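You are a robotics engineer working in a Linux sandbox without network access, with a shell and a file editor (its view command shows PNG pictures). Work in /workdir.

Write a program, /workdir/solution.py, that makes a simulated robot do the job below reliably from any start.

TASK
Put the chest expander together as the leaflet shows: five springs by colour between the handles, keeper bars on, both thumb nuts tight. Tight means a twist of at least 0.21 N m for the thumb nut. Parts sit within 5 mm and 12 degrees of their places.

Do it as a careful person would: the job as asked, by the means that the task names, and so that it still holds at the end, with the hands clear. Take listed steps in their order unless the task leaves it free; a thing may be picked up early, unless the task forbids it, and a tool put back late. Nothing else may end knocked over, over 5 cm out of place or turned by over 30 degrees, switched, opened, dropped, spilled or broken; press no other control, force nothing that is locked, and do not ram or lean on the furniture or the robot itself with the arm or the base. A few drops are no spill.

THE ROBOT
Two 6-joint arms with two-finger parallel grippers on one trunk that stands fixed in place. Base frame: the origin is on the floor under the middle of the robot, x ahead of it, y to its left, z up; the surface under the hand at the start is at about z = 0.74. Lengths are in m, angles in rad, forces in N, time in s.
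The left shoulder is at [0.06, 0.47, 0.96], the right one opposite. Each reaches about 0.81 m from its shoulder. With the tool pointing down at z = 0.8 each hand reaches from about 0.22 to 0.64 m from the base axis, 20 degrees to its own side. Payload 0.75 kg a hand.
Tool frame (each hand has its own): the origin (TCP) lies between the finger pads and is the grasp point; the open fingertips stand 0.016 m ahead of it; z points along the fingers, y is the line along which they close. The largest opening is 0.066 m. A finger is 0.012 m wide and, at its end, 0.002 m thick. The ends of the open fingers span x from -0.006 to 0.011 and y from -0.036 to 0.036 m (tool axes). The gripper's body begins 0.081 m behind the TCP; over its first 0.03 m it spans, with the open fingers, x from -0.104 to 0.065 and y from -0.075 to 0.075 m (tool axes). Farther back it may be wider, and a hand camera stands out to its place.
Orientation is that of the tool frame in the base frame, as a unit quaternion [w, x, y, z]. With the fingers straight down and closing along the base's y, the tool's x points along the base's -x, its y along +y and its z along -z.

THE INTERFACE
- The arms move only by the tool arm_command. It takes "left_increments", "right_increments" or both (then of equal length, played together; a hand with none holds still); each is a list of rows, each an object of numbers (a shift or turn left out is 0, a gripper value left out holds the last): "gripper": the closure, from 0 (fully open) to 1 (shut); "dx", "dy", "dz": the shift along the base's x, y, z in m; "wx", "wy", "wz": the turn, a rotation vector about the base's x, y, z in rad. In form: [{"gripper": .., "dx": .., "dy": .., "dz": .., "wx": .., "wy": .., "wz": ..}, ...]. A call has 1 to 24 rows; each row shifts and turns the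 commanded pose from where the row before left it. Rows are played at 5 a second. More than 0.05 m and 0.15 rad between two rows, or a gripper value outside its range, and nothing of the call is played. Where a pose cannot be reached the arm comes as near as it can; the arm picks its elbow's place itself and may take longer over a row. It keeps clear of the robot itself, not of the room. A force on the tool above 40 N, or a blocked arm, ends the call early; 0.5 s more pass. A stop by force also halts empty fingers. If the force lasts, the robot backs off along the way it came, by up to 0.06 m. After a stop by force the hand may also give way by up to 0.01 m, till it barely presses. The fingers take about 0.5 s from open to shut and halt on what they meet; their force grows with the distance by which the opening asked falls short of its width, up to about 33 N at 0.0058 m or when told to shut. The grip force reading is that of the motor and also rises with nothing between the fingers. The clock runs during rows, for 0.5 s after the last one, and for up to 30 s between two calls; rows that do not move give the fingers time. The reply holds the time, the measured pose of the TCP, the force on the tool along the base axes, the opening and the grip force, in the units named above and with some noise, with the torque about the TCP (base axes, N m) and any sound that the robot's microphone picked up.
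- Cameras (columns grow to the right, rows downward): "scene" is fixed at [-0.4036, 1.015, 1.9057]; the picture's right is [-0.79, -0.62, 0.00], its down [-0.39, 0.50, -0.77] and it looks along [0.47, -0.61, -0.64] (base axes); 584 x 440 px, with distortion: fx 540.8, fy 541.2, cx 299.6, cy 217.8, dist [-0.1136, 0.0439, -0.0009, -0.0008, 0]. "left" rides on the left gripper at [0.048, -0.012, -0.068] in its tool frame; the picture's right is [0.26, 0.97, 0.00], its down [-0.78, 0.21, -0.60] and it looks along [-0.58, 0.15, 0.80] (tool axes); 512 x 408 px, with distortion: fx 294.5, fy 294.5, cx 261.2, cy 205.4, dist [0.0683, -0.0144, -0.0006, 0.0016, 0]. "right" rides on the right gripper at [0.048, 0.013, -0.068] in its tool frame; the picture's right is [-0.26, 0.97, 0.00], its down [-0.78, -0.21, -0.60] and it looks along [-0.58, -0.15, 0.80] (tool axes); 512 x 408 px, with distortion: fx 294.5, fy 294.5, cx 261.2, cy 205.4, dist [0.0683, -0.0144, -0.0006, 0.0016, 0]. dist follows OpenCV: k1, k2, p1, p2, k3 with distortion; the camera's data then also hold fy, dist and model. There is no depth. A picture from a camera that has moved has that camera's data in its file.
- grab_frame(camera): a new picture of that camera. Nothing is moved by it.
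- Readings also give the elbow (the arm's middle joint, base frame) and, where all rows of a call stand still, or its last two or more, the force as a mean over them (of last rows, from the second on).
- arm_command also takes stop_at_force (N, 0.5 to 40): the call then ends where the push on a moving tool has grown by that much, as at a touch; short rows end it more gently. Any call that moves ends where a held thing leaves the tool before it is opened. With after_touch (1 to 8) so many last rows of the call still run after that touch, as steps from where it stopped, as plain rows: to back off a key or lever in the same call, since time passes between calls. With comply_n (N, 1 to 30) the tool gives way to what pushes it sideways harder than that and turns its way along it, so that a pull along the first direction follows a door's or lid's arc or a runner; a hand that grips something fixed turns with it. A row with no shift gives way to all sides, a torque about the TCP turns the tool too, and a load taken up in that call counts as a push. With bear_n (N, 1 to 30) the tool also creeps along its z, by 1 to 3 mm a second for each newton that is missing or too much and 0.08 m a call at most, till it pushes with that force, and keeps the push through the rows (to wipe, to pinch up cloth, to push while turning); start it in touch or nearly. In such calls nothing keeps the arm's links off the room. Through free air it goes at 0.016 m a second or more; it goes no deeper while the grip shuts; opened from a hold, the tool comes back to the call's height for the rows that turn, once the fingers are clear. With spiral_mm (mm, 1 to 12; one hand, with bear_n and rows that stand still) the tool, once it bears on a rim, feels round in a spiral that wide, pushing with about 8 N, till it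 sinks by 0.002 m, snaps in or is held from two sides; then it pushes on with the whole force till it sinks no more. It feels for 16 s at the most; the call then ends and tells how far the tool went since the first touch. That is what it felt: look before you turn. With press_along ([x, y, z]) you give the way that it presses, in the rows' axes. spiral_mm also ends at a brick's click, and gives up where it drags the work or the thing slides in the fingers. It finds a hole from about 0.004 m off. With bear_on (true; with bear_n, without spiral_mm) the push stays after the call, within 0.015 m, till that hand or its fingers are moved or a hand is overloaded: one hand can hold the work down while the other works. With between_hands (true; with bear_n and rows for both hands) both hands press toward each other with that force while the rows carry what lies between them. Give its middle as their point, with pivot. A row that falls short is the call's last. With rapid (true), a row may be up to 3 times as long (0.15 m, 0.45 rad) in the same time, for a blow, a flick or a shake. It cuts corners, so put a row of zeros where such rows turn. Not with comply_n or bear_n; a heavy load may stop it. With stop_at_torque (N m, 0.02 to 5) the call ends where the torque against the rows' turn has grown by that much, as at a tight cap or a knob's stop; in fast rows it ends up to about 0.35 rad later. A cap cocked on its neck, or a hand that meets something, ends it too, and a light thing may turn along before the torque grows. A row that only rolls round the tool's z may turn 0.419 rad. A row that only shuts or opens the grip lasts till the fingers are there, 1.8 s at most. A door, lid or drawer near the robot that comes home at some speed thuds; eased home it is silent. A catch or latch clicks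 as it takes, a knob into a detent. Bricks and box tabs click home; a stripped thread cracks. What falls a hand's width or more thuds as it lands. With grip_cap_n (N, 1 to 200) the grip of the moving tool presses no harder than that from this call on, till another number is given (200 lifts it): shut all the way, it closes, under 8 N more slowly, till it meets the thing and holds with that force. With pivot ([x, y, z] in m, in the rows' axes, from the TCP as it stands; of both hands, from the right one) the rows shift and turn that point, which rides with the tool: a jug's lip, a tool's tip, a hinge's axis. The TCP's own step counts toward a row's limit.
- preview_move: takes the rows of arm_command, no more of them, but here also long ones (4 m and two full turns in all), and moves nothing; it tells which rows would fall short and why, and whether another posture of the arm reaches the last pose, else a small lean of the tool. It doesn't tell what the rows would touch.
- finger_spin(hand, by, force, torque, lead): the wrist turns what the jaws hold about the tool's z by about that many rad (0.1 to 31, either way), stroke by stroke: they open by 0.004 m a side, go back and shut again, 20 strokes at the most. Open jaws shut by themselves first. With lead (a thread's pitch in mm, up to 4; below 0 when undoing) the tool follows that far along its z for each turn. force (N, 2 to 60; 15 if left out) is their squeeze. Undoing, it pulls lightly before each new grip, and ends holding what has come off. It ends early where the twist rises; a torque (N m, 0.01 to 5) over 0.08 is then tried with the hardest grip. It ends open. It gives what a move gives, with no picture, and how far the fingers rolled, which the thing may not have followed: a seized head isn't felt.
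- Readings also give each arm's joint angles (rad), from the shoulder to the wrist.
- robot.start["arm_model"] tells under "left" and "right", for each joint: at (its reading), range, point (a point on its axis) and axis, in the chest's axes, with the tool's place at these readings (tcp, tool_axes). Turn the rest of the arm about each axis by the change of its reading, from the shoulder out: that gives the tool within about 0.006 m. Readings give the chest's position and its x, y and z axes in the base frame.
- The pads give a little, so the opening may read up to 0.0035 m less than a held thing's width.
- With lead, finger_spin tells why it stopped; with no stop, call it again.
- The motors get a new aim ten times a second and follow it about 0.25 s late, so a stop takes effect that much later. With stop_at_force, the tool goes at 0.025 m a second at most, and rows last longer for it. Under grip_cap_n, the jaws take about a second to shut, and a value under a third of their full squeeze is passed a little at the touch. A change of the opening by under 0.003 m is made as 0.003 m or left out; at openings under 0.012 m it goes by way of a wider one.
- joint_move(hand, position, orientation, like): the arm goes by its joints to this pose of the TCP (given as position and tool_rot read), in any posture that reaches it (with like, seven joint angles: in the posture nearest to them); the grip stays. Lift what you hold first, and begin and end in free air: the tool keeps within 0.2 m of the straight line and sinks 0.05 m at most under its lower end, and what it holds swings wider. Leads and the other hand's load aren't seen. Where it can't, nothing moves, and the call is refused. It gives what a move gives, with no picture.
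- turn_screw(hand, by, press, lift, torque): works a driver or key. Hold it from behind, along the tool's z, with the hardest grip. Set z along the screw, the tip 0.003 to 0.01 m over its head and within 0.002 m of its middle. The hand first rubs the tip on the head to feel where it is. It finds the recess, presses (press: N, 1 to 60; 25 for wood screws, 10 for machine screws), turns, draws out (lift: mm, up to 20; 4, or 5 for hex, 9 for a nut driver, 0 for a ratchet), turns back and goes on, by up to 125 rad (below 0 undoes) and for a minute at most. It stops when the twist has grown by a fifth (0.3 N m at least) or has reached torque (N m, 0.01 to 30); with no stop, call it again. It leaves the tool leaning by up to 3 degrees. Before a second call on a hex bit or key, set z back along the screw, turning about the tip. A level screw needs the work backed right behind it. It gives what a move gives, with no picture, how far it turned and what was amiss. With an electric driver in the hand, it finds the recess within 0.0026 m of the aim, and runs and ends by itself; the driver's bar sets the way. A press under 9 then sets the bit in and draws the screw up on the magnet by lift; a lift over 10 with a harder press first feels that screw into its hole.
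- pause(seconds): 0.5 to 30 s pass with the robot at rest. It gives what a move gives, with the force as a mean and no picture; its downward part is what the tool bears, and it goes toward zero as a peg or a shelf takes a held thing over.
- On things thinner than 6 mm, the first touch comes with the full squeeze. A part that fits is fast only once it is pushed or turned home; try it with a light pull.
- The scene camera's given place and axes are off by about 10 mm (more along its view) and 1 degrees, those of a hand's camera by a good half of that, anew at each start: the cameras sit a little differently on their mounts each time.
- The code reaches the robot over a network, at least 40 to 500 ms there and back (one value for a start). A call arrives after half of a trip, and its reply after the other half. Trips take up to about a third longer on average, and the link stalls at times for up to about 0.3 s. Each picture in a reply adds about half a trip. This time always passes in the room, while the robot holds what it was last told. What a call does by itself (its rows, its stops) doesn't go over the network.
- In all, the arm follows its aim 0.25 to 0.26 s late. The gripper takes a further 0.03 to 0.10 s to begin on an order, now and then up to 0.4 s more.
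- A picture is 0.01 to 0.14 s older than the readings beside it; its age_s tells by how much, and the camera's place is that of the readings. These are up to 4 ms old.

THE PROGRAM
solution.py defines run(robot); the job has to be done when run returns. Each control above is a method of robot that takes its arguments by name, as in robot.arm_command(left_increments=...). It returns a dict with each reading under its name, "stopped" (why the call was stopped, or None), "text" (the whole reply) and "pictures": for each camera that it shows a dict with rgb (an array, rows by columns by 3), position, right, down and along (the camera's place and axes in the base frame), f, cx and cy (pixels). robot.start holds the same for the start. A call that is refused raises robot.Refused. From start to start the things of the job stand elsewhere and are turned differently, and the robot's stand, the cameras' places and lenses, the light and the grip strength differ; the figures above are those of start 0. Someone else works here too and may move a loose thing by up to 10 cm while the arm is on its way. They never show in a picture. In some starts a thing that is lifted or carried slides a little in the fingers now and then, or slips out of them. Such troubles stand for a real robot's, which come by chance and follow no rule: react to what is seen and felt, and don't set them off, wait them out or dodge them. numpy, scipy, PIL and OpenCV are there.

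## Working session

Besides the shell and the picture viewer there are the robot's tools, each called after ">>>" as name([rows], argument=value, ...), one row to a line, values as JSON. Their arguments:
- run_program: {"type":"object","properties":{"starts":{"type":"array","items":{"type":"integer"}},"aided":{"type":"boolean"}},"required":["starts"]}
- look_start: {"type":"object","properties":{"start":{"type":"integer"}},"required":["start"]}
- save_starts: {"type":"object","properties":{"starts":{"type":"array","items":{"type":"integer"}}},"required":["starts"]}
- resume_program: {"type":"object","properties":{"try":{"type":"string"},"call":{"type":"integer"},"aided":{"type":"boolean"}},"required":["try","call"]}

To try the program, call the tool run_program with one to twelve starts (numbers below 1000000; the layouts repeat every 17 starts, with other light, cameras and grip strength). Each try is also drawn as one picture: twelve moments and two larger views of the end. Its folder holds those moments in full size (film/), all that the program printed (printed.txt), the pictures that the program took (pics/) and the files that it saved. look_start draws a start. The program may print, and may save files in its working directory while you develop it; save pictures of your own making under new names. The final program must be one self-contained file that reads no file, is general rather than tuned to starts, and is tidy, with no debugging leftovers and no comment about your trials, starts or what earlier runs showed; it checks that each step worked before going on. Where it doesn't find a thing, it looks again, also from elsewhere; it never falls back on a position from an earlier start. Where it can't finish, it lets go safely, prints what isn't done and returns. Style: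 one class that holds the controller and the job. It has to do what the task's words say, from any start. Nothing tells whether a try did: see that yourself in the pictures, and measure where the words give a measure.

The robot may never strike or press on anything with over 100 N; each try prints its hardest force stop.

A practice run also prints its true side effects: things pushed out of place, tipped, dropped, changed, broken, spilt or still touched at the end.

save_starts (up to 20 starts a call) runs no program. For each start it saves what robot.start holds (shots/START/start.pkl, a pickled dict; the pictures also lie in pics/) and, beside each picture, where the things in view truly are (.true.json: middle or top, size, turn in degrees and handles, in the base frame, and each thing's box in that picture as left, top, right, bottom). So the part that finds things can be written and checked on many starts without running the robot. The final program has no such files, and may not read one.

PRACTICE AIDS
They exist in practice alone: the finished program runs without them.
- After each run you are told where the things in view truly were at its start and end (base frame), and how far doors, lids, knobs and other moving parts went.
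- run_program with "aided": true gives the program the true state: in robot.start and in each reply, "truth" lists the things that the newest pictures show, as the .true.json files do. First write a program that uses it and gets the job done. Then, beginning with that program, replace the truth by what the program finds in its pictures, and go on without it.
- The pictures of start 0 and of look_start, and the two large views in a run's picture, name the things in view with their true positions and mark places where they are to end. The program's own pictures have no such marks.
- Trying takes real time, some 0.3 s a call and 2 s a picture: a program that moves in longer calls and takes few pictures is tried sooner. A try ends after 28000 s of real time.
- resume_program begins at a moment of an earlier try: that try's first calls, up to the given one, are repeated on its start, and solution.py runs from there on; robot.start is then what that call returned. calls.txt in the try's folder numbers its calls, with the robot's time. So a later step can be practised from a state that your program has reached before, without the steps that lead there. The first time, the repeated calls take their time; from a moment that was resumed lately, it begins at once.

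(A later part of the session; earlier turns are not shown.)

```bash
cd /workdir; cat src/c_motion.py src/d_survey.py
```

```text
    # ---------------------------------------------------------------------------------- moving

    def call(self, control, **arguments):
        reply = self.absorb(getattr(self.robot, control)(**arguments))
        for arm in self.arms if reply["stopped"] else ():
            arm.aim, arm.adrift = arm.joints + self.SAG, True
        return reply

    @staticmethod
    def reach(arm, goal, elbow=0.5):
        """The joint readings that put the tool truly at the goal, or None if the arm cannot take that pose well."""
        swing = -bearing(goal[:3, 3] - arm.points[1])
        seed = np.array([arm.side * swing, 0, 1.2, 0, 1.4, arm.side * (swing + yaw_of(goal) + np.pi)])
        joints = solve(arm, frame(-arm.shift) @ goal, seed + arm.offsets)
        if joints is None:
            return None
        joints = joints - arm.offsets
        joints[5] = wrap(joints[5])
        in_range = (joints > arm.limits[:, 0] + 0.06).all() and (joints < arm.limits[:, 1] - 0.06).all()
        return joints if in_range and joints[2] > elbow and abs(joints[3]) < 1.5 and joints[4] > 0.25 else None

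    def move(self, arm, goal, pace=1.0, touch=False):
        target = self.reach(arm, goal, elbow=0.3)
        if target is None:
            raise RuntimeError(f"the {arm.name} hand cannot reach {goal[:3, 3].round(2)}")
        self.drive(arm, target - arm.play * np.exp(-np.abs(target - arm.joints) / 0.03), pace, touch)

    def drive(self, arm, target, pace=1.0, touch=False):
        """Takes the tool along a straight line to these joint readings, aiming past each joint's friction."""
        start = arm.joints
        begin, end = chain(arm, start)[0], chain(arm, target)[0]
        span = max(np.linalg.norm(end[:3, 3] - begin[:3, 3]) / 0.04, np.abs(target - start).max() / 0.11)
        count = int(np.ceil(1.5 * span / pace + 1e-6))
        rows, before, aim = [], start, chain(arm, arm.aim)[0]
        for share in 0.5 - 0.5 * np.cos(np.pi * np.arange(1, count + 1) / count):
            joints = start + share * (target - start)
            on_line = frame((begin + share * (end - begin))[:3, 3], chain(arm, joints)[0][:3, :3])
            straight = solve(arm, on_line, joints)
            joints = straight if straight is not None and straight[2] > 0.3 else joints
            sense = np.sign(joints - before) * (np.abs(joints - start) > 0.001)
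            before, arm.aim = joints, joints + arm.bias + arm.band * sense
            rows += self.rows(aim, chain(arm, arm.aim)[0])
            aim = chain(arm, arm.aim)[0]
        for first in range(0, len(rows), 24):
            stopped = self.call("arm_command", **{arm.name + "_increments": rows[first:first + 24]})["stopped"]
            if stopped:
                raise RuntimeError(stopped)
        error, far = target - arm.joints, np.abs(target - start).max() > 0.1
        if np.abs(error).max() > 0.15:
            arm.aim, arm.adrift = arm.joints + self.SAG, True
            raise RuntimeError(f"the {arm.name} arm does not follow")
        if not touch:
            arm.bias = arm.bias + error * (0.9 if far else 0.3)
            arm.band = np.clip(arm.band + error * sense * (0.03 if far else 0.15), 0.5 * self.BAND, 1.6 * self.BAND)

    @staticmethod
    def rows(begin, end):
        change = np.r_[end[:3, 3] - begin[:3, 3], twist(end @ inverse(begin))[3:]]
        count = int(max(np.linalg.norm(change[:3]) / 0.049, np.linalg.norm(change[3:]) / 0.148)) + 1
        return [dict(zip(("dx", "dy", "dz", "wx", "wy", "wz"), map(float, change / count))) for _ in range(count)]

    def miss(self, arm, goal, points=((0, 0, 0.012),)):
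        """How far these points of the tool are from where the goal would put them."""
        return carry(self.tool(arm), points) - carry(goal, points)

    def nudge(self, arm, goal, points=((0, 0, 0.012),), touch=False, pace=1.0):
        """A small correction. A heavy joint takes part only if it gains more than its sticking costs."""
        tool, twists = self.tool(arm), self.tool_rates(arm)[:, arm.at_offsets]
        weights = np.array([1, 1, 0.5]) / np.sqrt(len(points))
        rates = np.vstack([(twists[:3] + np.cross(twists[3:].T, point).T) * weights[:, None]
                           for point in carry(tool, points)] + [0.04 * twists[3:]])
        gap = np.r_[(-self.miss(arm, goal, points) * weights).ravel(), 0.04 * twist(goal @ inverse(tool))[3:]]
        options = []
        for heavy in itertools.product((0, 1), repeat=3):
            used = np.array(heavy + (1, 1, 1))
            change = np.linalg.lstsq(rates * used, gap, rcond=None)[0]
            cost = np.square(gap - rates @ change).sum() + np.square(rates * used * 0.0025).sum()
            options.append((cost, heavy, change))
        self.drive(arm, arm.joints + min(options)[2], pace, touch)

    def settle(self, arm, goal, within, points=((0, 0, 0.012),), height=0.0015, tries=10):
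        """Corrects the pose until the points are close enough to their places, or the tool proves to be held up."""
        bias, held_up = arm.bias, 0
        for _ in range(tries):
            miss = self.miss(arm, goal, points)
            if np.linalg.norm(miss[:, :2], axis=1).max() < within and abs(miss[:, 2].mean()) < height:
                return True
            held_up = held_up + 1 if miss[:, 2].mean() > height else 0
            if held_up > 3:
                break
            self.nudge(arm, goal, points)
        arm.bias = bias
        return False

    def roll(self, arm, angle, rate=0.4, still=0, **options):
        """Turns the wrist alone, clockwise as seen from above. Tells why it was stopped, if it was."""
        count = min(int(abs(angle) / rate) + 1, 24)
        row = dict(zip(("wx", "wy", "wz"), map(float, -arm.side * chain(arm, arm.aim)[1][3:, 5] * angle / count)))
        arm.aim = arm.aim - (0, 0, 0, 0, 0, arm.side * angle)
        rows = [row] * count + [{"dx": 0.0}] * still
        return self.call("arm_command", **{arm.name + "_increments": rows}, **options)["stopped"]

    @staticmethod
    def wound(arm):
        """How far the wrist stands anticlockwise of the middle of its range."""
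        return arm.side * arm.joints[5]

    def relax(self, arm):
        """Takes back any push, so that the tool stays where it is when the fingers open."""
        self.drive(arm, arm.joints, touch=True)

    def grip(self, arm, width, **options):
        closure, arm.shut = float(np.clip(1 - width / self.OPEN, 0, 1)), width == 0
        self.call("arm_command", **{arm.name + "_increments": [{"gripper": closure}]}, **options)

    def look(self, arm, *wanted):
        """Takes a picture at rest and learns from it. Tells whether the first wanted part was made out."""
        self.view = self.masked(arm, self.picture(arm))
        return self.study(self.view, wanted)

    def viewpoint(self, arm, spot, distance, yaw=np.pi, tilts=(0, 0.25, 0.5)):
        """A tool pose within reach from which the camera has the spot above the middle of its picture."""
        for tilt, swing in itertools.product(tilts, (0, 0.4, -0.4, 0.8, -0.8)):
            pose = downward((0, 0, 0), yaw + swing, tilt)
            pose = frame(spot - carry(pose @ arm.mount, distance * np.array([0, -0.28, 0.96]))) @ pose
            if self.reach(arm, pose) is not None:
                return pose
        return None

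    def aloft(self, arm, pose):
        """The pose at a height that clears everything on the table, drawn in if the arm cannot reach so far.
        A spring goes higher, since it may swing down in the fingers."""
        pose = raised(pose, max(self.CLEAR + 0.05 * (arm.part in self.springs) - pose[2, 3], 0))
        inward = (arm.points[1] - pose[:3, 3]) * (1, 1, 0)
        options = (frame(share * inward) @ pose for share in (0, 0.02, 0.04, 0.08))
        return next((option for option in options if self.reach(arm, option, 0.35) is not None), pose)

    def travel(self, arm, goal, pace=1.0):
        """Goes to a pose, by way of a safe height unless it is near."""
        here = self.tool(arm)
        if np.linalg.norm((goal - here)[:2, 3]) > 0.03 or np.linalg.norm(twist(inverse(here) @ goal)[3:]) > 0.3:
            self.make_room(arm, goal)
            self.rise(arm)
            above = self.aloft(arm, goal)
            if above[2, 3] > goal[2, 3] + 0.01:
                self.move(arm, above, pace)
        self.move(arm, goal, pace)

    def make_room(self, arm, goal):
        """Sends the other hand to its side if it is in the way."""
        other = self.other(arm)
        gaps = np.linspace(self.tool(arm)[:2, 3], goal[:2, 3], 9) - self.tool(other)[:2, 3]
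        if np.linalg.norm(gaps, axis=1).min() < 0.235 or (arm.side * gaps[:, 1]).min() < 0.12:
            self.rest(other)

    def release(self, arm):
        """Opens the fingers round a nut on its stud or a handle on the table."""
        self.relax(arm)
        for handle in self.handles:
            if handle.holder is arm:
                self.hand_over(handle, None)
                self.shake([handle], 0.003)
                self.rests(handle, TABLE)
        self.grip(arm, 0.048, grip_cap_n=200)

    def rise(self, arm):
        if arm.shut and not arm.part:
            self.release(arm)
        above = self.aloft(arm, self.tool(arm))
        if above[2, 3] > self.tool(arm)[2, 3] + 0.01:
            self.move(arm, above, pace=0.5)

    def rest(self, arm):
        """Takes a hand to its side. An arm whose aim is no longer well known is given a new one there."""
        self.rise(arm)
        self.move(arm, downward((0.36, arm.side * 0.45, 1.0), np.pi))
        if arm.adrift:
            pose = chain(arm, arm.joints + self.SAG)[0]
            arm.aim, arm.bias, arm.adrift = arm.joints + self.SAG, self.SAG, False
            self.call("joint_move", hand=arm.name, position=pose[:3, 3].tolist(),
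                      orientation=np.roll(Rotation.from_matrix(pose[:3, :3]).as_quat(), 1).tolist(),
                      like=self.reply[arm.name + "_joint angles"])

    # ---------------------------------------------------------------------------- the overview

    def calibrate(self, arm):
        """Shows a camera its own fingers before several backgrounds."""
        images = []
        for swing, y in ((0, 0.35), (0.8, 0.35), (-0.8, 0.3), (0, 0.15), (0.8, 0.45), (-0.4, 0.5), (1.4, 0.25)):
            if not arm.calibrated:
                self.travel(arm, downward((0.36, arm.side * y, 1.05), np.pi + arm.side * swing))
                images.append(self.picture(arm))
                if len(images) > 2:
                    self.find_fingers(arm, images)
        if not arm.calibrated:
            raise RuntimeError(f"the {arm.name} camera does not show its fingers")

    def survey(self):
        """Finds all parts, calibrates both arms on them and maps the bare table."""
        views = []

        def look_from(arm, pose, parts):
            if pose is not None:
                self.travel(arm, pose)
                self.look(arm, *parts)
                views.append(SimpleNamespace(arm=arm, joints=arm.joints, lens=arm.lens,
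                                             image=self.view.image, valid=self.view.valid))

        lots = self.handles + self.keepers + self.nuts, self.springs
        for arm, board, parts in zip(self.arms, self.boards, lots):
            self.calibrate(arm)
            for x, y, z in itertools.product((0.33, 0.42, 0.25), (0.35, 0.25, 0.45), (1.08, 1.0)):
                if board.pose is None:
                    look_from(arm, downward((x, arm.side * y, z), np.pi), [board])
            if board.pose is None:
                raise RuntimeError(f"the {board.name} is not to be seen")
            for x, y, distance, swing in ((0, 0, 0.38, 0), (-0.04, 0.05, 0.3, 0.5), (0.02, 0, 0.3, -0.5),
                                          (-0.05, -0.17, 0.36, 0), (-0.1, -0.3, 0.42, -0.2)):
                spot = board.pose[:3, 3] + (x, arm.side * y, 0)
                shared = self.handles if arm is self.right and y < -0.1 else []
                look_from(arm, self.viewpoint(arm, spot, distance, np.pi + arm.side * swing), [board] + parts + shared)
        for part in self.parts:
            if part.pose is None:
                self.find(part)
        self.map_table(views)

    def relate(self, handle):
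        """Takes one picture of a handle together with the spring board, which ties the two arms' views together."""
        pose = self.viewpoint(self.right, 0.55 * handle.pose[:3, 3] + 0.45 * self.boards[1].pose[:3, 3], 0.42)
        if pose is not None:
            self.travel(self.right, pose)
            self.look(self.right, handle, self.boards[1])

    def find(self, part, afresh=False):
        """Seeks a part, first about where it was last seen, then over both halves of the table.
        A new place counts once two pictures agree on it."""
        spots = [] if part.pose is None else [np.r_[part.pose[:2, 3], TABLE]] * 2
        if afresh:
            self.forget(part, None)
        middle = (self.boards[0].pose[:3, 3] + self.boards[1].pose[:3, 3]) / 2
        side = -1 if part in self.springs else 1
        spots += [middle + (x, half * y, 0)
                  for half in (side, -side) for y in (0.33, 0.13, 0.48) for x in (-0.07, 0.08)]
        sightings = []
        for k, spot in enumerate(spots):
            for distance, swing in ((0.3, 0.35), (0.24, -0.45)):
                arm = min(self.arms, key=lambda arm: self.distance(arm, spot[:2]))
                pose = self.viewpoint(arm, spot, distance, np.pi - swing * (-1) ** k)
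                if pose is None:
                    break
                self.travel(arm, pose)
                if part.pose is not None and self.look(arm, part):
                    return
                self.forget(part, None)
                if not self.look(arm, part):
                    break
                spot = part.pose[:3, 3]
                if any(np.linalg.norm(spot - seen) < 0.012 for seen in sightings):
                    return
                sightings.append(spot)
                if len(sightings) < 3:
                    spots.insert(k + 1, spot)
                self.forget(part, None)
        raise RuntimeError(f"a {part.name} is not to be seen")

    @staticmethod
    def footprint(parts, poses=None, margin=0.0):
        """The cells of the map that these parts cover."""
        cells = np.zeros(MAP_SIZE[::-1], np.uint8)
        for part, pose in zip(parts, poses or [part.pose for part in parts]):
            corners = ground_plan(grown(part.model, margin), pose)
            cv2.fillConvexPoly(cells, np.rint((corners - MAP_CORNER) / MAP_PITCH).astype(np.int32), 1)
        return cells > 0

    def map_table(self, views):
        """Marks the cells that have the table's own colour, or that only a part or a board covers."""
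        covered = self.footprint(self.parts, margin=0.012)
        around = self.footprint(self.boards, margin=0.05) & ~covered
        votes = np.zeros(covered.shape)
        for view in views:
            camera = frame(view.arm.shift) @ chain(view.arm, view.joints + view.arm.offsets)[0] @ view.arm.mount
            view.image = cv2.GaussianBlur(view.image, (0, 0), 1.2)
            image, valid = from_above(view, camera, TABLE, MAP_CORNER, MAP_SIZE, MAP_PITCH)
            if (valid & around).sum() > 200:
                ratio = np.log(image.clip(5) / np.median(image[valid & around], axis=0))
                alike = (np.ptp(ratio, axis=2) < 0.17) & (np.abs(ratio.mean(2) + 0.05) < 0.45)
                votes += valid * np.where(alike, 1.5, -1)
        bare = cv2.morphologyEx((votes > 0).astype(np.uint8), cv2.MORPH_OPEN, np.ones((3, 3)))
        count, labels = cv2.connectedComponents(bare)
        bare = np.isin(labels, [k for k in range(1, count) if (labels[around] == k).sum() > 50])
        known = np.argwhere(bare | self.footprint(self.boards))[:, ::-1].astype(np.int32)
        hull = cv2.fillConvexPoly(np.zeros(bare.shape, np.uint8), cv2.convexHull(known), 1)
        self.table = (cv2.morphologyEx((bare | covered).astype(np.uint8), cv2.MORPH_CLOSE, np.ones((5, 5))) & hull) > 0
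```

```bash
cd /workdir; cat src/e_handle.py
```

```text
    # ------------------------------------------------------------------- taking and laying down

    @staticmethod
    def level(pose):
        return flat(*pose[:3, 3], yaw_of(pose))

    def grasp_frame(self, part):
        """The part's pose as the holds are reckoned from it: a long part's roll and a doubtful slant do not count."""
        if part.holder and not part.model.period:
            axis = part.holder.hold.pose[:3, :3] @ part.pose[:3, 2]
            slant = np.cross((0, 0, 1), axis) * (axis[2] < 0.997)
            return frame(part.pose[:3, 3], part.holder.hold.pose[:3, :3].T @ turn(slant))
        if part in self.springs:
            along = part.pose[:3, 0]
            across = np.cross(part.holder.hold.pose[2, :3] if part.holder else (0, 0, 1), along)
            across /= np.linalg.norm(across)
            return frame(part.pose[:3, 3], np.c_[along, across, np.cross(along, across)])
        if part.holder:
            return part.pose
        roll = np.arctan2(part.pose[2, 0], part.pose[2, 2]) if part in self.keepers else 0
        pose = part.pose @ frame(rotation=(0, roll, 0))
        return self.level(pose) if pose[2, 2] > 0.998 else pose

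    def carrying(self, arm, goal, rise=0.0):
        """The tool pose that has the held part so far above the goal."""
        return raised(goal, rise) @ inverse(self.grasp_frame(arm.part))

    @staticmethod
    def alike(part, pose):
        """All poses in which the part would lie just as in this one."""
        return [pose @ flat(0, 0, 0, yaw) for yaw in np.arange(0, 6.2, part.model.period or np.pi / 6)]

    def crowding(self, part, start, hold):
        """The share of the opened fingers that would meet other parts, or the edge of a board beside a nut."""
        tool, half = start @ hold.pose, hold.width * 500 + 4
        points = 1e-3 * np.array([(x * (1 + rise / 25), side * (half + outer * (2 + rise * 0.45)), 16 - rise)
                                  for x in (-4, 3, 10) for side in (1, -1) for outer in (0, 1)
                                  for rise in (0, 6, 12, 20, 30)])
        boards = [board for board in self.boards if part not in self.nuts
                  or (np.abs(inverse(board.pose) @ start)[:2, 3] < board.model.high[:2]).all()]
        return sum(inside(other.model, carry(inverse(other.pose) @ tool, points), 5e-4).mean() for other in self.parts
                   if other is not part and other not in boards and other.pose is not None and not other.holder)

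    def ways(self, arm, part, start, goal):
        """The cost of each hold for carrying a part from start to goal, and the goal's best form for it."""
        poses = np.array([hold.pose for hold in part.model.holds])
        goals = self.alike(part, goal)
        there = np.array([strain(arm, goal @ poses) for goal in goals])
        costs = np.array([hold.cost for hold in part.model.holds]) + strain(arm, start @ poses) + there.min(0)
        return costs, [goals[k] for k in there.argmin(0)]

    def best_way(self, part, goal, arm, suits=lambda hold, end: True, wary=True, start=None):
        """Hold and goal for one carry, or None if the arm cannot do it. Unless wary, it may brush a neighbour."""
        start = self.grasp_frame(part) if start is None else start
        costs, goals = self.ways(arm, part, start, goal)
        if not wary:
            costs += [2 * self.crowding(part, start, hold) for hold in part.model.holds]
        if self.failures > 1:                                                   # other holds get their chance
            costs += self.random.uniform(0, 0.2, len(costs))
        for cost, hold, end in sorted(zip(costs, part.model.holds, goals), key=lambda option: option[0]):
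            poses = [raised(pose @ hold.pose, rise) for pose in (start, end) for rise in (0, 0.08)]
            if (cost < np.inf and suits(hold, end) and all(self.reach(arm, pose, 0.42) is not None for pose in poses)
                    and not (wary and self.crowding(part, start, hold))):
                return SimpleNamespace(cost=cost, arm=arm, hold=hold, goal=end)
        return None

    def free_poses(self, model, height, ignored, yaws, rank, margin, count=12):
        """For each heading, the best-ranked places where a model fits on the bare table."""
        others = [part for part in self.parts if part not in ignored and part.pose is not None and not part.holder]
        free = (self.table & ~self.footprint(others, margin=margin)).astype(np.uint8)
        for yaw in yaws:
            corners = ground_plan(model, flat(0, 0, 0, yaw)) / MAP_PITCH
            half = int(np.abs(corners).max()) + 1
            kernel = np.zeros((2 * half + 1, 2 * half + 1), np.uint8)
            cv2.fillConvexPoly(kernel, np.rint(corners + half).astype(np.int32), 1)
            places = MAP_CORNER + MAP_PITCH * np.argwhere(cv2.erode(free, kernel, borderValue=0))[:, ::-1]
            for k in np.argsort(rank(places, yaw))[:count * 4:4]:
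                yield flat(*places[k], height, yaw)

    def exposure(self, part, places):
        """How readily a part that is dropped at these places would roll over the edge of the known table."""
        inland = cv2.distanceTransform(self.table.astype(np.uint8), cv2.DIST_L2, 5) * MAP_PITCH
        columns, rows = np.rint((places - MAP_CORNER) / MAP_PITCH).astype(int).T
        return {"nut": 2.5, "spring": 1.0}.get(part.kind, 0.25) * np.maximum(1 - inland[rows, columns] / 0.15, 0) ** 2

    @staticmethod
    def distance(arm, places):
        """From the arm's shoulder, as seen from above."""
        return np.linalg.norm(places - arm.points[1][:2], axis=-1)

    def stopover(self, part, goal, first, last, limit):
        """A way for the first arm to a free place from which the last arm takes the part on at less than this cost."""
        start = self.grasp_frame(part)
        height, yaws = TABLE + 0.0075 * (part in self.springs), np.arange(0, part.model.period or 0.1, np.pi / 6)

        def rank(places, _):
            far = np.maximum(self.distance(first, places), self.distance(last, places)).clip(0.55)
            return far + 0.06 * self.exposure(part, places) + 0.05 * np.linalg.norm(places - start[:2, 3], axis=1)

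        def cost(pose):
            carries = self.ways(first, part, start, pose)[0].min() + self.ways(last, part, pose, goal)[0].min()
            return carries + self.exposure(part, pose[:2, 3])

        poses = [pose for pose in self.free_poses(grown(part.model, 0.011), height, [part], yaws, rank, 0.015)
                 if self.off(part, pose) > 0.02]
        for wary, pose in itertools.product((True, False), sorted(poses, key=cost)[:12]):
            way = self.best_way(part, pose, first, wary=wary)
            onward = way and self.best_way(part, goal, last, wary=wary, start=pose)
            if onward and onward.cost < limit:
                return way
        return None

    def approach(self, arm, part, hold):
        """Brings the fingers to a hold, after a look from above and another from close by."""
        model, goal = part.model, self.grasp_frame(part) @ hold.pose
        for rise, back in ((0.08, 0.04 * max(hold.tilt, 0)), (0.022, 0)):
            self.travel(arm, raised(goal, rise) @ frame((back, 0, 0)))
            if not self.look(arm, part):
                part.missing = True
                raise RuntimeError("it is not where it was")
            if part.model is not model:
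                raise RuntimeError("it lies another way up")
            before, goal = goal, self.grasp_frame(part) @ hold.pose
            if np.abs(twist(inverse(before) @ goal) / ([0.012] * 3 + [0.12] * 3)).max() > 1:
                raise RuntimeError("it has been moved")
        self.grip(arm, hold.width + 0.012)
        self.settle(arm, raised(goal, 0.018), 0.0015, height=0.003)
        self.move(arm, raised(goal, 0.003))
        self.settle(arm, goal, 0.001, height=0.001, tries=5)
        self.shake([part], 0.0005)
        if np.linalg.norm(self.miss(arm, goal)) > 0.0035:
            raise RuntimeError("the fingers do not get to it")

    def grasp(self, part, way):
        """Shuts the fingers on a part."""
        arm, hold = way.arm, way.hold
        self.approach(arm, part, hold)
        self.grip(arm, 0.0)
        self.report("gripped", part, mm(arm.width), six(inverse(self.grasp_frame(part) @ hold.pose) @ self.tool(arm)))
        if not -0.005 < arm.width - hold.width < 0.003:
            self.grip(arm, hold.width + 0.012)
            raise RuntimeError("the fingers missed it")
        # The shut fingers have centred the part and squared it to their faces.
        tips = self.tool(arm) @ frame(TIP)
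        off = twist(inverse(tips) @ self.grasp_frame(part) @ hold.pose @ frame(TIP))
        off *= (0, 1, 0, 0, 0, part.model.period > 0)
        off[3] = 0 if hold.round else np.arcsin((inverse(tips) @ part.pose)[1, 2])
        self.forget(part, frame(TIP) @ step(-off) @ inverse(tips) @ part.pose)
        part.holder, arm.part, arm.hold = arm, part, hold
        self.doubt[part.at, part.at] += self.slid(part, 1.0)

    def pick(self, part, way):
        if part.pose[2, 3] < TABLE + BOARD + 0.003:
            part.home = self.level(part.pose)
        self.grasp(part, way)
        self.move(way.arm, raised(self.tool(way.arm), 0.035), pace=0.4)
        if part in self.springs:
            self.rise(way.arm)
            self.check_hold(way.arm)

    def check_hold(self, arm, *others):
        """Checks by the opening and by a picture that the part is in the hand, and learns how it sits there."""
        part = arm.part
        if arm.width < arm.hold.width - 0.006:
            raise RuntimeError("it has slipped out")
        seen = self.look(arm, part, *others)
        self.report("held", part, mm(arm.width), six(part.pose @ arm.hold.pose))
        return seen

    def let_go(self, arm, margin=0.004):
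        """Opens a little, rises clear, and only then opens wide."""
        part, arm.part = arm.part, None
        self.hand_over(part, None)
        self.shake([part], 0.0008, 0.002)
        self.grip(arm, arm.hold.width + 2 * margin)
        self.move(arm, raised(self.tool(arm), 0.03), pace=0.4)
        self.grip(arm, self.OPEN)
        self.move(arm, raised(self.tool(arm), 0.04))

    def lower(self, arm, goal):
        """Takes the held part down to its place. If it has swung in the fingers, its low end is set down first
        and the hand comes down about that end."""
        part, swung = arm.part, arm.part.pose
        swing = np.arcsin(np.cross(arm.hold.pose[2, :3], self.grasp_frame(part)[:3, 2])[1])
        if abs(swing) < 0.14:
            self.move(arm, self.carrying(arm, goal, 0.007), pace=0.5)
            return
        part.pose = frame(TIP, (0, -swing, 0)) @ frame(-TIP) @ swung
        end = self.carrying(arm, goal, 0.003)
        lowest = part.model.points[carry(end @ swung, part.model.points)[:, 2].argmin()]
        self.report("swung", part, np.degrees(swing))
        self.move(arm, frame(carry(end @ part.pose, lowest) - carry(end @ swung, lowest)) @ end, pace=0.5)
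        self.move(arm, end, pace=0.3)

    def lay(self, arm, goal, within=0.002, watched=False, sliding=False):
        """Lays the held part down; goal() tells where. The other hand's camera may help."""
        part = arm.part
        if sliding:
            self.move(arm, raised(self.tool(arm), 0.004), pace=0.5)
            self.check_hold(arm)
        else:
            above = raised(goal() @ arm.hold.pose, 0.04)
            self.travel(arm, self.aloft(arm, above) if part in self.springs else above, pace=0.7)
            self.check_hold(arm)
            self.lower(arm, goal())
        if watched:
            self.look(self.other(arm), *self.handles)
        corners = carry(part.pose, np.array([part.model.low, part.model.high]) * (1, 1, 0))
        self.settle(arm, self.carrying(arm, goal(), 0.0025), within, corners, 0.001)
        self.report("laid", part, six(inverse(goal()) @ self.place(part)), self.reply[arm.name + "_contact_force"])
        self.let_go(arm)
        self.rests(part, goal()[2, 3])
        part.missing = not self.look(arm, part)
        self.report("lies", part, six(inverse(goal()) @ self.place(part)))

    def tip(self, arm, goal, ground, margin):
        """Stands the held part on its edge, so that it falls over when the fingers open by the margin."""
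        part = arm.part
        goal = raised(goal, ground - carry(goal, part.model.points)[:, 2].min())
        self.move(arm, self.carrying(arm, goal, 0.03), pace=0.6)
        self.check_hold(arm)
        self.move(arm, self.carrying(arm, goal, 0.005), pace=0.5)
        self.settle(arm, self.carrying(arm, goal, 0.0005), 0.005, height=0.001, tries=5)
        self.report("tipped", part, six(inverse(goal) @ self.place(part)), self.reply[arm.name + "_contact_force"])
        self.let_go(arm, margin)
        self.find(part, afresh=True)
        self.report("now", part, part.model.angle, six(part.pose))

    def rests(self, part, height, within=0.0002):
        """Tells the filter that a part has come to lie level at this height."""
        self.shake([part], 0, 0.01)
        self.fuse(lambda: (part.pose, adjoint(inverse(part.pose)) @ self.place_rates(part)),
                  flat(*part.pose[:2, 3], height, yaw_of(part.pose)), spread(0, 0, 1, 0.1, 0.1, 0) / within ** 2)

    def off(self, part, goal):
        """How far the rim of a part is from where the goal would have it."""
        corners = np.array(list(itertools.product(*zip(part.model.low, part.model.high))))
        if not part.model.period:
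            return np.linalg.norm(part.pose[:3, 3] - goal[:3, 3])
        return min(np.linalg.norm(carry(part.pose, corners) - carry(pose, corners), axis=1).max()
                   for pose in self.alike(part, goal))

    def bring(self, part, goal, arm, within=0.002, watched=False):
        """One carry toward a place on the table: to the place itself, or else to a stopover on the way there."""
        near = self.off(part, goal()) < 0.018 or part in self.handles and any(map(self.is_seated, self.springs))
        way = self.best_way(part, goal(), arm, lambda hold, end: not near or np.trace(inverse(end) @ part.pose) > 3)
        if not way or way.cost > 1:
            for first in sorted(self.arms, key=lambda first: self.distance(first, part.pose[:2, 3])):
                detour = self.stopover(part, goal(), first, arm, way.cost - 0.3 if way else np.inf)
                if detour:
                    self.report("stopover", part, first.name, six(detour.goal), detour.hold.tilt, detour.hold.lean)
                    self.pick(part, detour)
                    self.lay(first, lambda: detour.goal)
                    return
        if not way:
            raise RuntimeError(f"a {part.name} is out of reach")
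        turned = inverse(goal()) @ way.goal
        if watched:
            self.watch(self.other(arm))
        (self.grasp if near else self.pick)(part, way)
        self.lay(arm, lambda: goal() @ turned, within, watched, near)

    def room(self, places, yaw):
        """How far the expander would stay from the boards, with its middle at these places."""
        own, gaps = turn((0, 0, yaw))[:2, :2], []
        for board in self.boards:
            axes = np.c_[own, board.pose[:2, :2]]
            extent = WHOLE.high[:2] @ np.abs(own.T @ axes) + board.model.high[:2] @ np.abs(board.pose[:2, :2].T @ axes)
            gaps.append((np.abs((places - board.pose[:2, 3]) @ axes) - extent).max(-1))
        return np.minimum(*gaps)

    def choose_site(self):
        """The middle of the expander, x toward the left handle: on bare table, each stud well within an arm's reach."""
        def rank(places, yaw):
            half, room = 0.12 * np.array([np.cos(yaw), np.sin(yaw)]), self.room(places, yaw)
            far = np.maximum(self.distance(self.left, places + half), self.distance(self.right, places - half))
            tight = 0.008 / np.maximum(room, 0.002) + 1000 * np.maximum(0.002 - room, 0)
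            return far + np.maximum((far - 0.53) / 0.04, 0) ** 3 + tight + 1.5 * abs(yaw - np.pi / 2)

        options, yaws = [], np.radians(np.arange(30, 151, 2))
        for overhang in (0, 0.008, 0.016):
            core = grown(WHOLE, np.array([0, -overhang, 0]))
            options += [(rank(pose[:2, 3], yaw_of(pose)) + 40 * overhang, pose)
                        for pose in self.free_poses(core, TABLE, self.parts, yaws, rank, 0.0, 1)]
        if not options:
            raise RuntimeError("there is no room on the table")
        return min(options, key=lambda option: option[0])[1]

    def parking(self, part, arm):
        """A free place beside the work, well within an arm's reach."""
        def rank(places, _):
            aside, far = np.linalg.norm(places - self.site[:2, 3], axis=-1), self.distance(arm, places)
            return (np.abs(far - 0.42) + 0.1 * aside + self.exposure(part, places)
                    + 10 * np.maximum(0.3 - aside, 0) + 10 * np.maximum(far - 0.54, 0))

        options = [(rank(pose[:2, 3], yaw) - 20 * room, pose) for yaw in (np.pi / 2, 0) for room in (0.02, 0.004)
                   for pose in self.free_poses(grown(part.model, room), TABLE, [part], [yaw], rank, 0.01, 1)]
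        if not options:
            raise RuntimeError("there is no room on the table")
        return min(options, key=lambda option: option[0])[1]
```

```bash
cd /workdir; sed -n 1,330p src/f_job.py
```

```text
    # -------------------------------------------------------------- handles, springs and keepers

    def watch(self, arm):
        """Points an arm's camera along the springs, from beyond the pegs of its handle."""
        handle = arm.handle.pose
        pose = self.viewpoint(arm, carry(handle, (0, 0, 0.02)), 0.2, yaw_of(handle) + np.pi, (0.4, 0.25))
        if pose is None:
            raise RuntimeError("the handle is out of reach")
        if np.abs(twist(inverse(pose) @ self.tool(arm)) / ([0.015] * 3 + [0.1] * 3)).max() > 1:
            self.travel(arm, pose)

    def inspect(self, *parts):
        """Looks at both handles and at these parts from both ends of the expander."""
        unseen = self.handles + list(parts)
        for arm in self.arms:
            self.watch(arm)
            self.grip(arm, self.OPEN)
            self.look(arm, *self.handles, *[part for part in parts if part is not self.other(arm).nut])
            unseen = [part for part in unseen if id(part) not in self.view.fits]
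        self.miss_parts(unseen)

    @staticmethod
    def miss_parts(parts):
        for part in parts:
            part.missing = not part.holder
        if parts:
            raise RuntimeError(f"a {parts[0].name} cannot be made out")

    def first_place(self):
        return self.site @ flat(0.12, 0, 0, np.pi)

    def put_first(self):
        """Lays the first handle at the site, which is chosen anew by all that has been seen so far."""
        self.site = self.choose_site()
        self.bring(self.handles[0], self.first_place, self.left, 0.001)
        if not self.handles[0].missing:
            self.relate(self.handles[0])

    def is_first_laid(self):
        """Whether the first handle is at the site and leaves room for the second; each try asks for less room."""
        middle = self.level(self.handles[0].pose) @ flat(0.12, 0, 0)
        return (self.off(self.handles[0], self.first_place()) < 0.015
                and self.room(middle[:2, 3], yaw_of(middle)) > 0.004 - 0.001 * self.tries["the first handle"])

    def turn_first(self):
        """Turns the first handle toward the second, to which springs already tie it."""
        first, second = (handle.pose[:3, 3] for handle in self.handles)
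        self.bring(self.handles[0], lambda: flat(*first, bearing(second - first)), self.left, 0.001)

    def facing(self):
        """The second handle's place."""
        return self.level(self.handles[0].pose) @ flat(0.24, 0, 0, np.pi)

    def pegs(self, spring):
        """Where the spring's eyes belong: right, then left."""
        y = 0.028 * (self.springs.index(spring) - 2)
        return np.array([carry(arm.handle.pose, (0, arm.side * y, 0.01125)) for arm in (self.right, self.left)])

    def span(self, spring):
        """By how much the spring's pegs are farther apart than its eyes."""
        return np.linalg.norm(np.diff(self.pegs(spring), axis=0)) - 0.24

    def mismatch(self):
        """How far the pegs are from a spring's length apart; sideways counts half."""
        second, place = self.handles[1].pose, self.facing()
        return max(*[abs(self.span(spring)) for spring in self.springs], np.linalg.norm((second - place)[:3, 3]) / 2,
                   0.02 * abs(wrap(yaw_of(second) - yaw_of(place))))

    def seat(self, part):
        """The part's pose in the finished expander."""
        if part in self.springs:
            right, left = self.pegs(part)
            return flat(*(left + right) / 2, bearing(left - right))
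        lot, height = (self.keepers, 0.0125) if part in self.keepers else (self.nuts, 0.022)
        return self.level(self.handles[lot.index(part)].pose) @ flat(0, 0, height)

    def is_seated(self, part):
        """Whether a part is on its pegs; a nut may still be high on its stud."""
        if part not in self.parts:
            return True
        if part.pose is None or part.holder:
            return False
        if part in self.springs:
            eyes = carry(part.pose, EYES)
            return min(np.linalg.norm(order - self.pegs(part), axis=1).max() for order in (eyes, eyes[::-1])) < 0.005
        if part in self.nuts:
            x, y, z = (inverse(self.seat(part)) @ part.pose)[:3, 3]
            return np.hypot(x, y) < 0.004 and z < 0.0098
        return self.off(part, raised(self.seat(part), 0.002)) < 0.005

    def way_to_seat(self, part, arm):
        """The way for an arm to take a part straight to its seat: nuts held upright, springs by their right end."""
        seat = self.seat(part)

        def suits(hold, end):
            if part in self.springs:
                return (inverse(seat) @ end @ hold.pose)[0, 3] < -0.07
            return not hold.lean and (part in self.keepers or not hold.tilt)

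        return self.best_way(part, seat, arm, suits)

    def in_the_way(self, part):
        work = self.footprint([SimpleNamespace(model=WHOLE)], [self.site])
        return (self.footprint([part], margin=0.01) & work).any()

    def park(self, part, arm):
        """One carry toward a free place near an arm. A keeper bar that lies far out is drawn in first."""
        nearest = min(self.arms, key=lambda hand: self.distance(hand, part.pose[:2, 3]))
        stroke = self.stroke(part, nearest) if part.model is self.bars[0] else 0
        if stroke > 0.012 and not self.best_way(part, part.pose, nearest, lambda hold, end: abs(hold.lean) < 0.2):
            self.rake(part, nearest, stroke)
            return
        spot = self.slots(part)[0] if part in self.springs else self.parking(part, arm)
        self.bring(part, lambda: spot, arm)

    def inward(self, keeper, arm):
        """The keeper bar's level pose with its x toward an arm."""
        return min(self.alike(keeper, self.level(keeper.pose)),
                   key=lambda pose: self.distance(arm, carry(pose, (0.01, 0, 0))[:2]))

    def stroke(self, keeper, arm):
        """How far a keeper bar can slide toward an arm till it is within easy reach or near another thing."""
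        bar = self.inward(keeper, arm)
        others = [part for part in self.parts if part is not keeper and self.place(part)[2, 3] > bar[2, 3] - 0.004]
        taken = self.footprint(others, margin=0.012)
        for stroke in np.arange(0, 0.1, 0.005):
            pose = bar @ flat(stroke + 0.005, 0, 0)
            if self.distance(arm, pose[:2, 3]) < 0.56 or (self.footprint([keeper], [pose]) & taken).any():
                break
        return stroke

    def rake(self, keeper, arm, stroke):
        """Draws a keeper bar toward an arm, with both open fingertips behind it."""
        def tips(x, z):
            return self.inward(keeper, arm) @ downward((x, 0, z), 0, tilt) @ frame(-TIP)

        tilt = np.clip(5 * (self.distance(arm, keeper.pose[:2, 3]) - 0.535), 0.4, 0.75)
        for place in ((0.04, 0.09), (-0.01, 0.03)):
            self.travel(arm, tips(*place))
            if not self.look(arm, keeper):
                self.miss_parts([keeper])
        self.settle(arm, tips(-0.026, 0.025), 0.002, height=0.003)
        self.move(arm, tips(-0.026, 0.009))
        self.settle(arm, tips(-0.026, 0.006), 0.002, height=0.001, tries=4)
        self.report("behind", keeper, stroke, six(inverse(tips(-0.026, 0.006)) @ self.tool(arm)), self.reply[arm.name + "_contact_force"])
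        self.move(arm, tips(stroke - 0.018, 0.006), pace=0.4)
        self.report("raked", keeper, six(inverse(tips(stroke - 0.018, 0.006)) @ self.tool(arm)), self.reply[arm.name + "_contact_force"])
        keeper.pose = frame(stroke * self.inward(keeper, arm)[:3, 0]) @ keeper.pose
        self.shake([keeper], 0.004)
        self.move(arm, tips(-0.018, 0.04), pace=0.5)
        self.move(arm, tips(0.03, 0.08))
        keeper.missing = not self.look(arm, keeper)
        self.report("lies", keeper, six(keeper.pose))

    def topple(self, keeper):
        """Takes a keeper bar that stands on its side to a free place and leans it over there."""
        arm = min(self.arms, key=lambda arm: self.distance(arm, keeper.pose[:2, 3]))
        spot = self.parking(keeper, arm)
        way = self.best_way(keeper, spot, arm)
        if way is None:
            self.bring(keeper, lambda: spot, arm)
            return
        self.pick(keeper, way)
        self.travel(arm, self.carrying(arm, way.goal, 0.04), pace=0.7)
        outward = (spot[:3, 3] - arm.points[1]) @ way.goal[:3, 0] > 0
        self.tip(arm, way.goal @ frame(rotation=(0, -0.6 if outward else 0.6, 0)), TABLE, 0.008)

    def mate(self, part, arm, marks, entry, depth, bite):
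        """Picks a part and lowers it over its pegs, bite by bite, until its marks have come from the entry to the
        depth. Both are heights over its seat."""
        way, other = self.way_to_seat(part, arm), self.other(arm)
        if way is None:
            raise RuntimeError("it is out of reach")
        turned = inverse(self.seat(part)) @ way.goal
        handles, seen = (arm.handle, (other if part in self.springs else arm).handle), set()
        self.pick(part, way)
        if part not in self.nuts:
            self.watch(other)

        def goal(rise):
            pose = self.carrying(arm, self.seat(part) @ turned, rise)
            if pose[2, 2] > -0.85 or abs(part.pose[1, 2] - arm.hold.pose[2, 1]) > 0.35:
                raise RuntimeError("it sits askew in the hand")
            return pose

        def gaps():
            return carry(self.place(part), marks) - carry(self.seat(part) @ turned, marks)

        def observe(what, *needed):
            seen.discard(id(part))
            self.check_hold(arm, arm.handle)
            seen.update(self.view.fits)
            if part not in self.nuts:
                self.look(other, part, *self.handles)
                seen.update(self.view.fits)
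            self.report(what, part, mm(gaps()).ravel(), six(part.pose @ arm.hold.pose))
            self.miss_parts([thing for thing in (part, *needed) if id(thing) not in seen])
            if part in self.springs and abs(self.span(part)) > 0.003:
                raise RuntimeError("the handles have shifted")

        self.travel(arm, self.aloft(arm, goal(0.075)), pace=0.6)
        observe("high")
        self.move(arm, goal(entry + 0.02), pace=0.6)
        for _ in range(4):
            observe("over")
            self.move(arm, goal(entry + 0.007), pace=0.5)
            for _ in range(3):
                self.settle(arm, goal(entry + 0.003), 0.001, carry(part.pose, marks), tries=6)
                observe("hover", *handles)
                if np.linalg.norm(gaps()[:, :2], axis=1).max() < 0.0017:
                    break
            self.settle(arm, goal(entry + 0.003), 0.0007, carry(part.pose, marks), 0.002)
            aside = np.eye(4)
            for k in range(8):
                target = max(depth, min(gaps()[:, 2].mean(), entry) - bite)
                self.nudge(arm, aside @ goal(target), carry(part.pose, marks), touch=True, pace=0.1)
                height = gaps()[:, 2].mean()
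                self.report("lowered", part, mm(gaps()).ravel(), self.reply[arm.name + "_contact_force"])
                if height < depth + 0.003:
                    break
                if height > target + 0.6 * bite:
                    aside = frame(turn((0, 0, 2.4 * k))[0] * 0.0004 * np.sqrt(k))
                    self.settle(arm, aside @ goal(height + 0.002), 0.0007, carry(part.pose, marks), tries=4)
            self.doubt[part.at, part.at] += self.slid(part, 0.5)
            observe("down")
            if np.linalg.norm(gaps()[:, :2], axis=1).max() < 0.004 and gaps()[:, 2].max() < depth + 0.0043 and (
                    part in self.springs or self.place(part)[2, 2] > 0.99):
                return
            self.move(arm, raised(self.tool(arm), entry + 0.012 - gaps()[:, 2].min()), pace=0.4)
        raise RuntimeError("it does not go on")

    def put_on(self, part, arm, marks, entry):
        self.mate(part, arm, marks, entry, 0.002, 0.006)
        self.let_go(arm)
        part.missing = not self.look(arm, part, *self.handles)
        self.report("sits", part, six(inverse(self.seat(part)) @ part.pose), self.is_seated(part), mm(self.mismatch()))

    def put_spring(self, spring):
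        self.put_on(spring, self.right, EYES, 0.023 if spring is self.springs[2] else 0.012)

    def put_keeper(self, arm):
        """Puts a keeper bar on, if all springs prove to be on. What is then fixed needs no place of its own."""
        if all(keeper in self.parts for keeper in self.keepers):
            self.inspect(*self.springs)
            self.report("inspected", arm.keeper, [self.is_seated(spring) for spring in self.springs])
            if not all(map(self.is_seated, self.springs)):
                raise RuntimeError("a spring is off its pegs")
        if not self.is_seated(arm.keeper):
            self.put_on(arm.keeper, arm, HOLES, 0.0205)
        if arm.keeper.missing or not self.is_seated(arm.keeper):
            raise RuntimeError("it does not lie on its pegs")
        self.parts.remove(arm.keeper)
        arm.handle.model = self.barred
        if self.other(arm).keeper not in self.parts:
            self.table &= ~self.footprint(self.springs, margin=0.02)
            self.parts = [part for part in self.parts if part not in self.springs]

    # -------------------------------------------------------------------------------- the nuts

    def start_nut(self, arm):
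        """Sets a nut on its stud and gives it a first turn while pressing."""
        self.mate(arm.nut, arm, np.zeros((1, 3)), 0.0115, 0.0055, 0.003)
        self.hand_over(arm.nut, None)
        arm.part = None
        if self.tool(arm)[2, 2] < -0.995:
            self.roll(arm, min(self.wound(arm) + 2.9, 2.0), 0.25)
        self.grip(arm, 0.048)
        self.rise(arm)
        self.shake([arm.handle], 0.002)
        self.shake([arm.nut], 0.002, 0.002)
        arm.nut.missing = not self.look(arm, arm.nut, arm.handle)
        self.report("started", arm.nut, six(inverse(self.seat(arm.nut)) @ arm.nut.pose))

    def steady(self, arm):
        """Holds a handle by its grip, so that the other hand can turn a nut against it."""
        way = self.best_way(arm.handle, arm.handle.pose, arm, lambda hold, end: not hold.tilt and not hold.lean)
        if way is None:
            raise RuntimeError("the handle is out of reach")
        self.grasp(arm.handle, way)
        arm.part = None
        self.relax(arm)

    def tie(self, arm):
        """Tells the filter that a nut sits upright on its stud."""
        def expect():
            rates = self.place_rates(arm.nut) - self.place_rates(arm.handle)
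            return inverse(arm.handle.pose) @ arm.nut.pose, adjoint(inverse(arm.nut.pose)) @ rates

        pose = expect()[0]
        self.fuse(expect, flat(0, 0, pose[2, 3], yaw_of(pose)), spread(1, 1, 0, 0.03, 0.03, 0) / 0.0003 ** 2)

    def jostle(self, arm, held=False):
        """Allows for a nut and its handle having moved together; while held, the nut has followed the fingers."""
        shift = frame((carry(self.tool(arm), self.NUT) - arm.nut.pose[:3, 3]) * (held, held, 0))
        arm.nut.pose, arm.handle.pose = shift @ arm.nut.pose, shift @ arm.handle.pose
        self.shake([arm.nut], 0.003, 0.0015)
        self.shake([arm.handle], 0.003)
        self.rests(arm.handle, TABLE, 0.001)
        self.tie(arm)

    def see_nut(self, arm):
        """Looks at a nut on its stud, or at least at its handle."""
        if not self.look(arm, arm.nut, arm.handle) and id(arm.handle) not in self.view.fits:
            self.miss_parts([arm.nut, arm.handle])
        self.check_nut(arm)

    def check_nut(self, arm):
        if not self.is_seated(arm.nut):
            arm.down = False
            raise RuntimeError("it is not on its stud")
        self.tie(arm)

    def height(self, nut):
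        return (nut.pose - self.seat(nut))[2, 3]

    def nut_pose(self, arm, yaw):
        """The tool pose for turning a nut, with the fingertips clear of the keeper."""
        x, y, z = self.seat(arm.nut)[:3, 3]
        return downward((x, y, max(z, arm.nut.pose[2, 3])), yaw) @ frame(-self.NUT)

    def take_nut(self, arm, wound, force):
        """Winds the open hand back, centres it on the nut and shuts it."""
        self.roll(arm, self.wound(arm) - wound)
        self.see_nut(arm)
        goal = self.nut_pose(arm, yaw_of(self.tool(arm)))
        self.settle(arm, goal, 0.0012, tries=6)
        self.relax(arm)
        self.report("take", arm.nut, mm(self.height(arm.nut)), mm(carry(inverse(self.tool(arm)), arm.nut.pose[:3, 3])), six(arm.handle.pose), self.lap())
        if np.linalg.norm(self.miss(arm, goal)) > 0.005:
```

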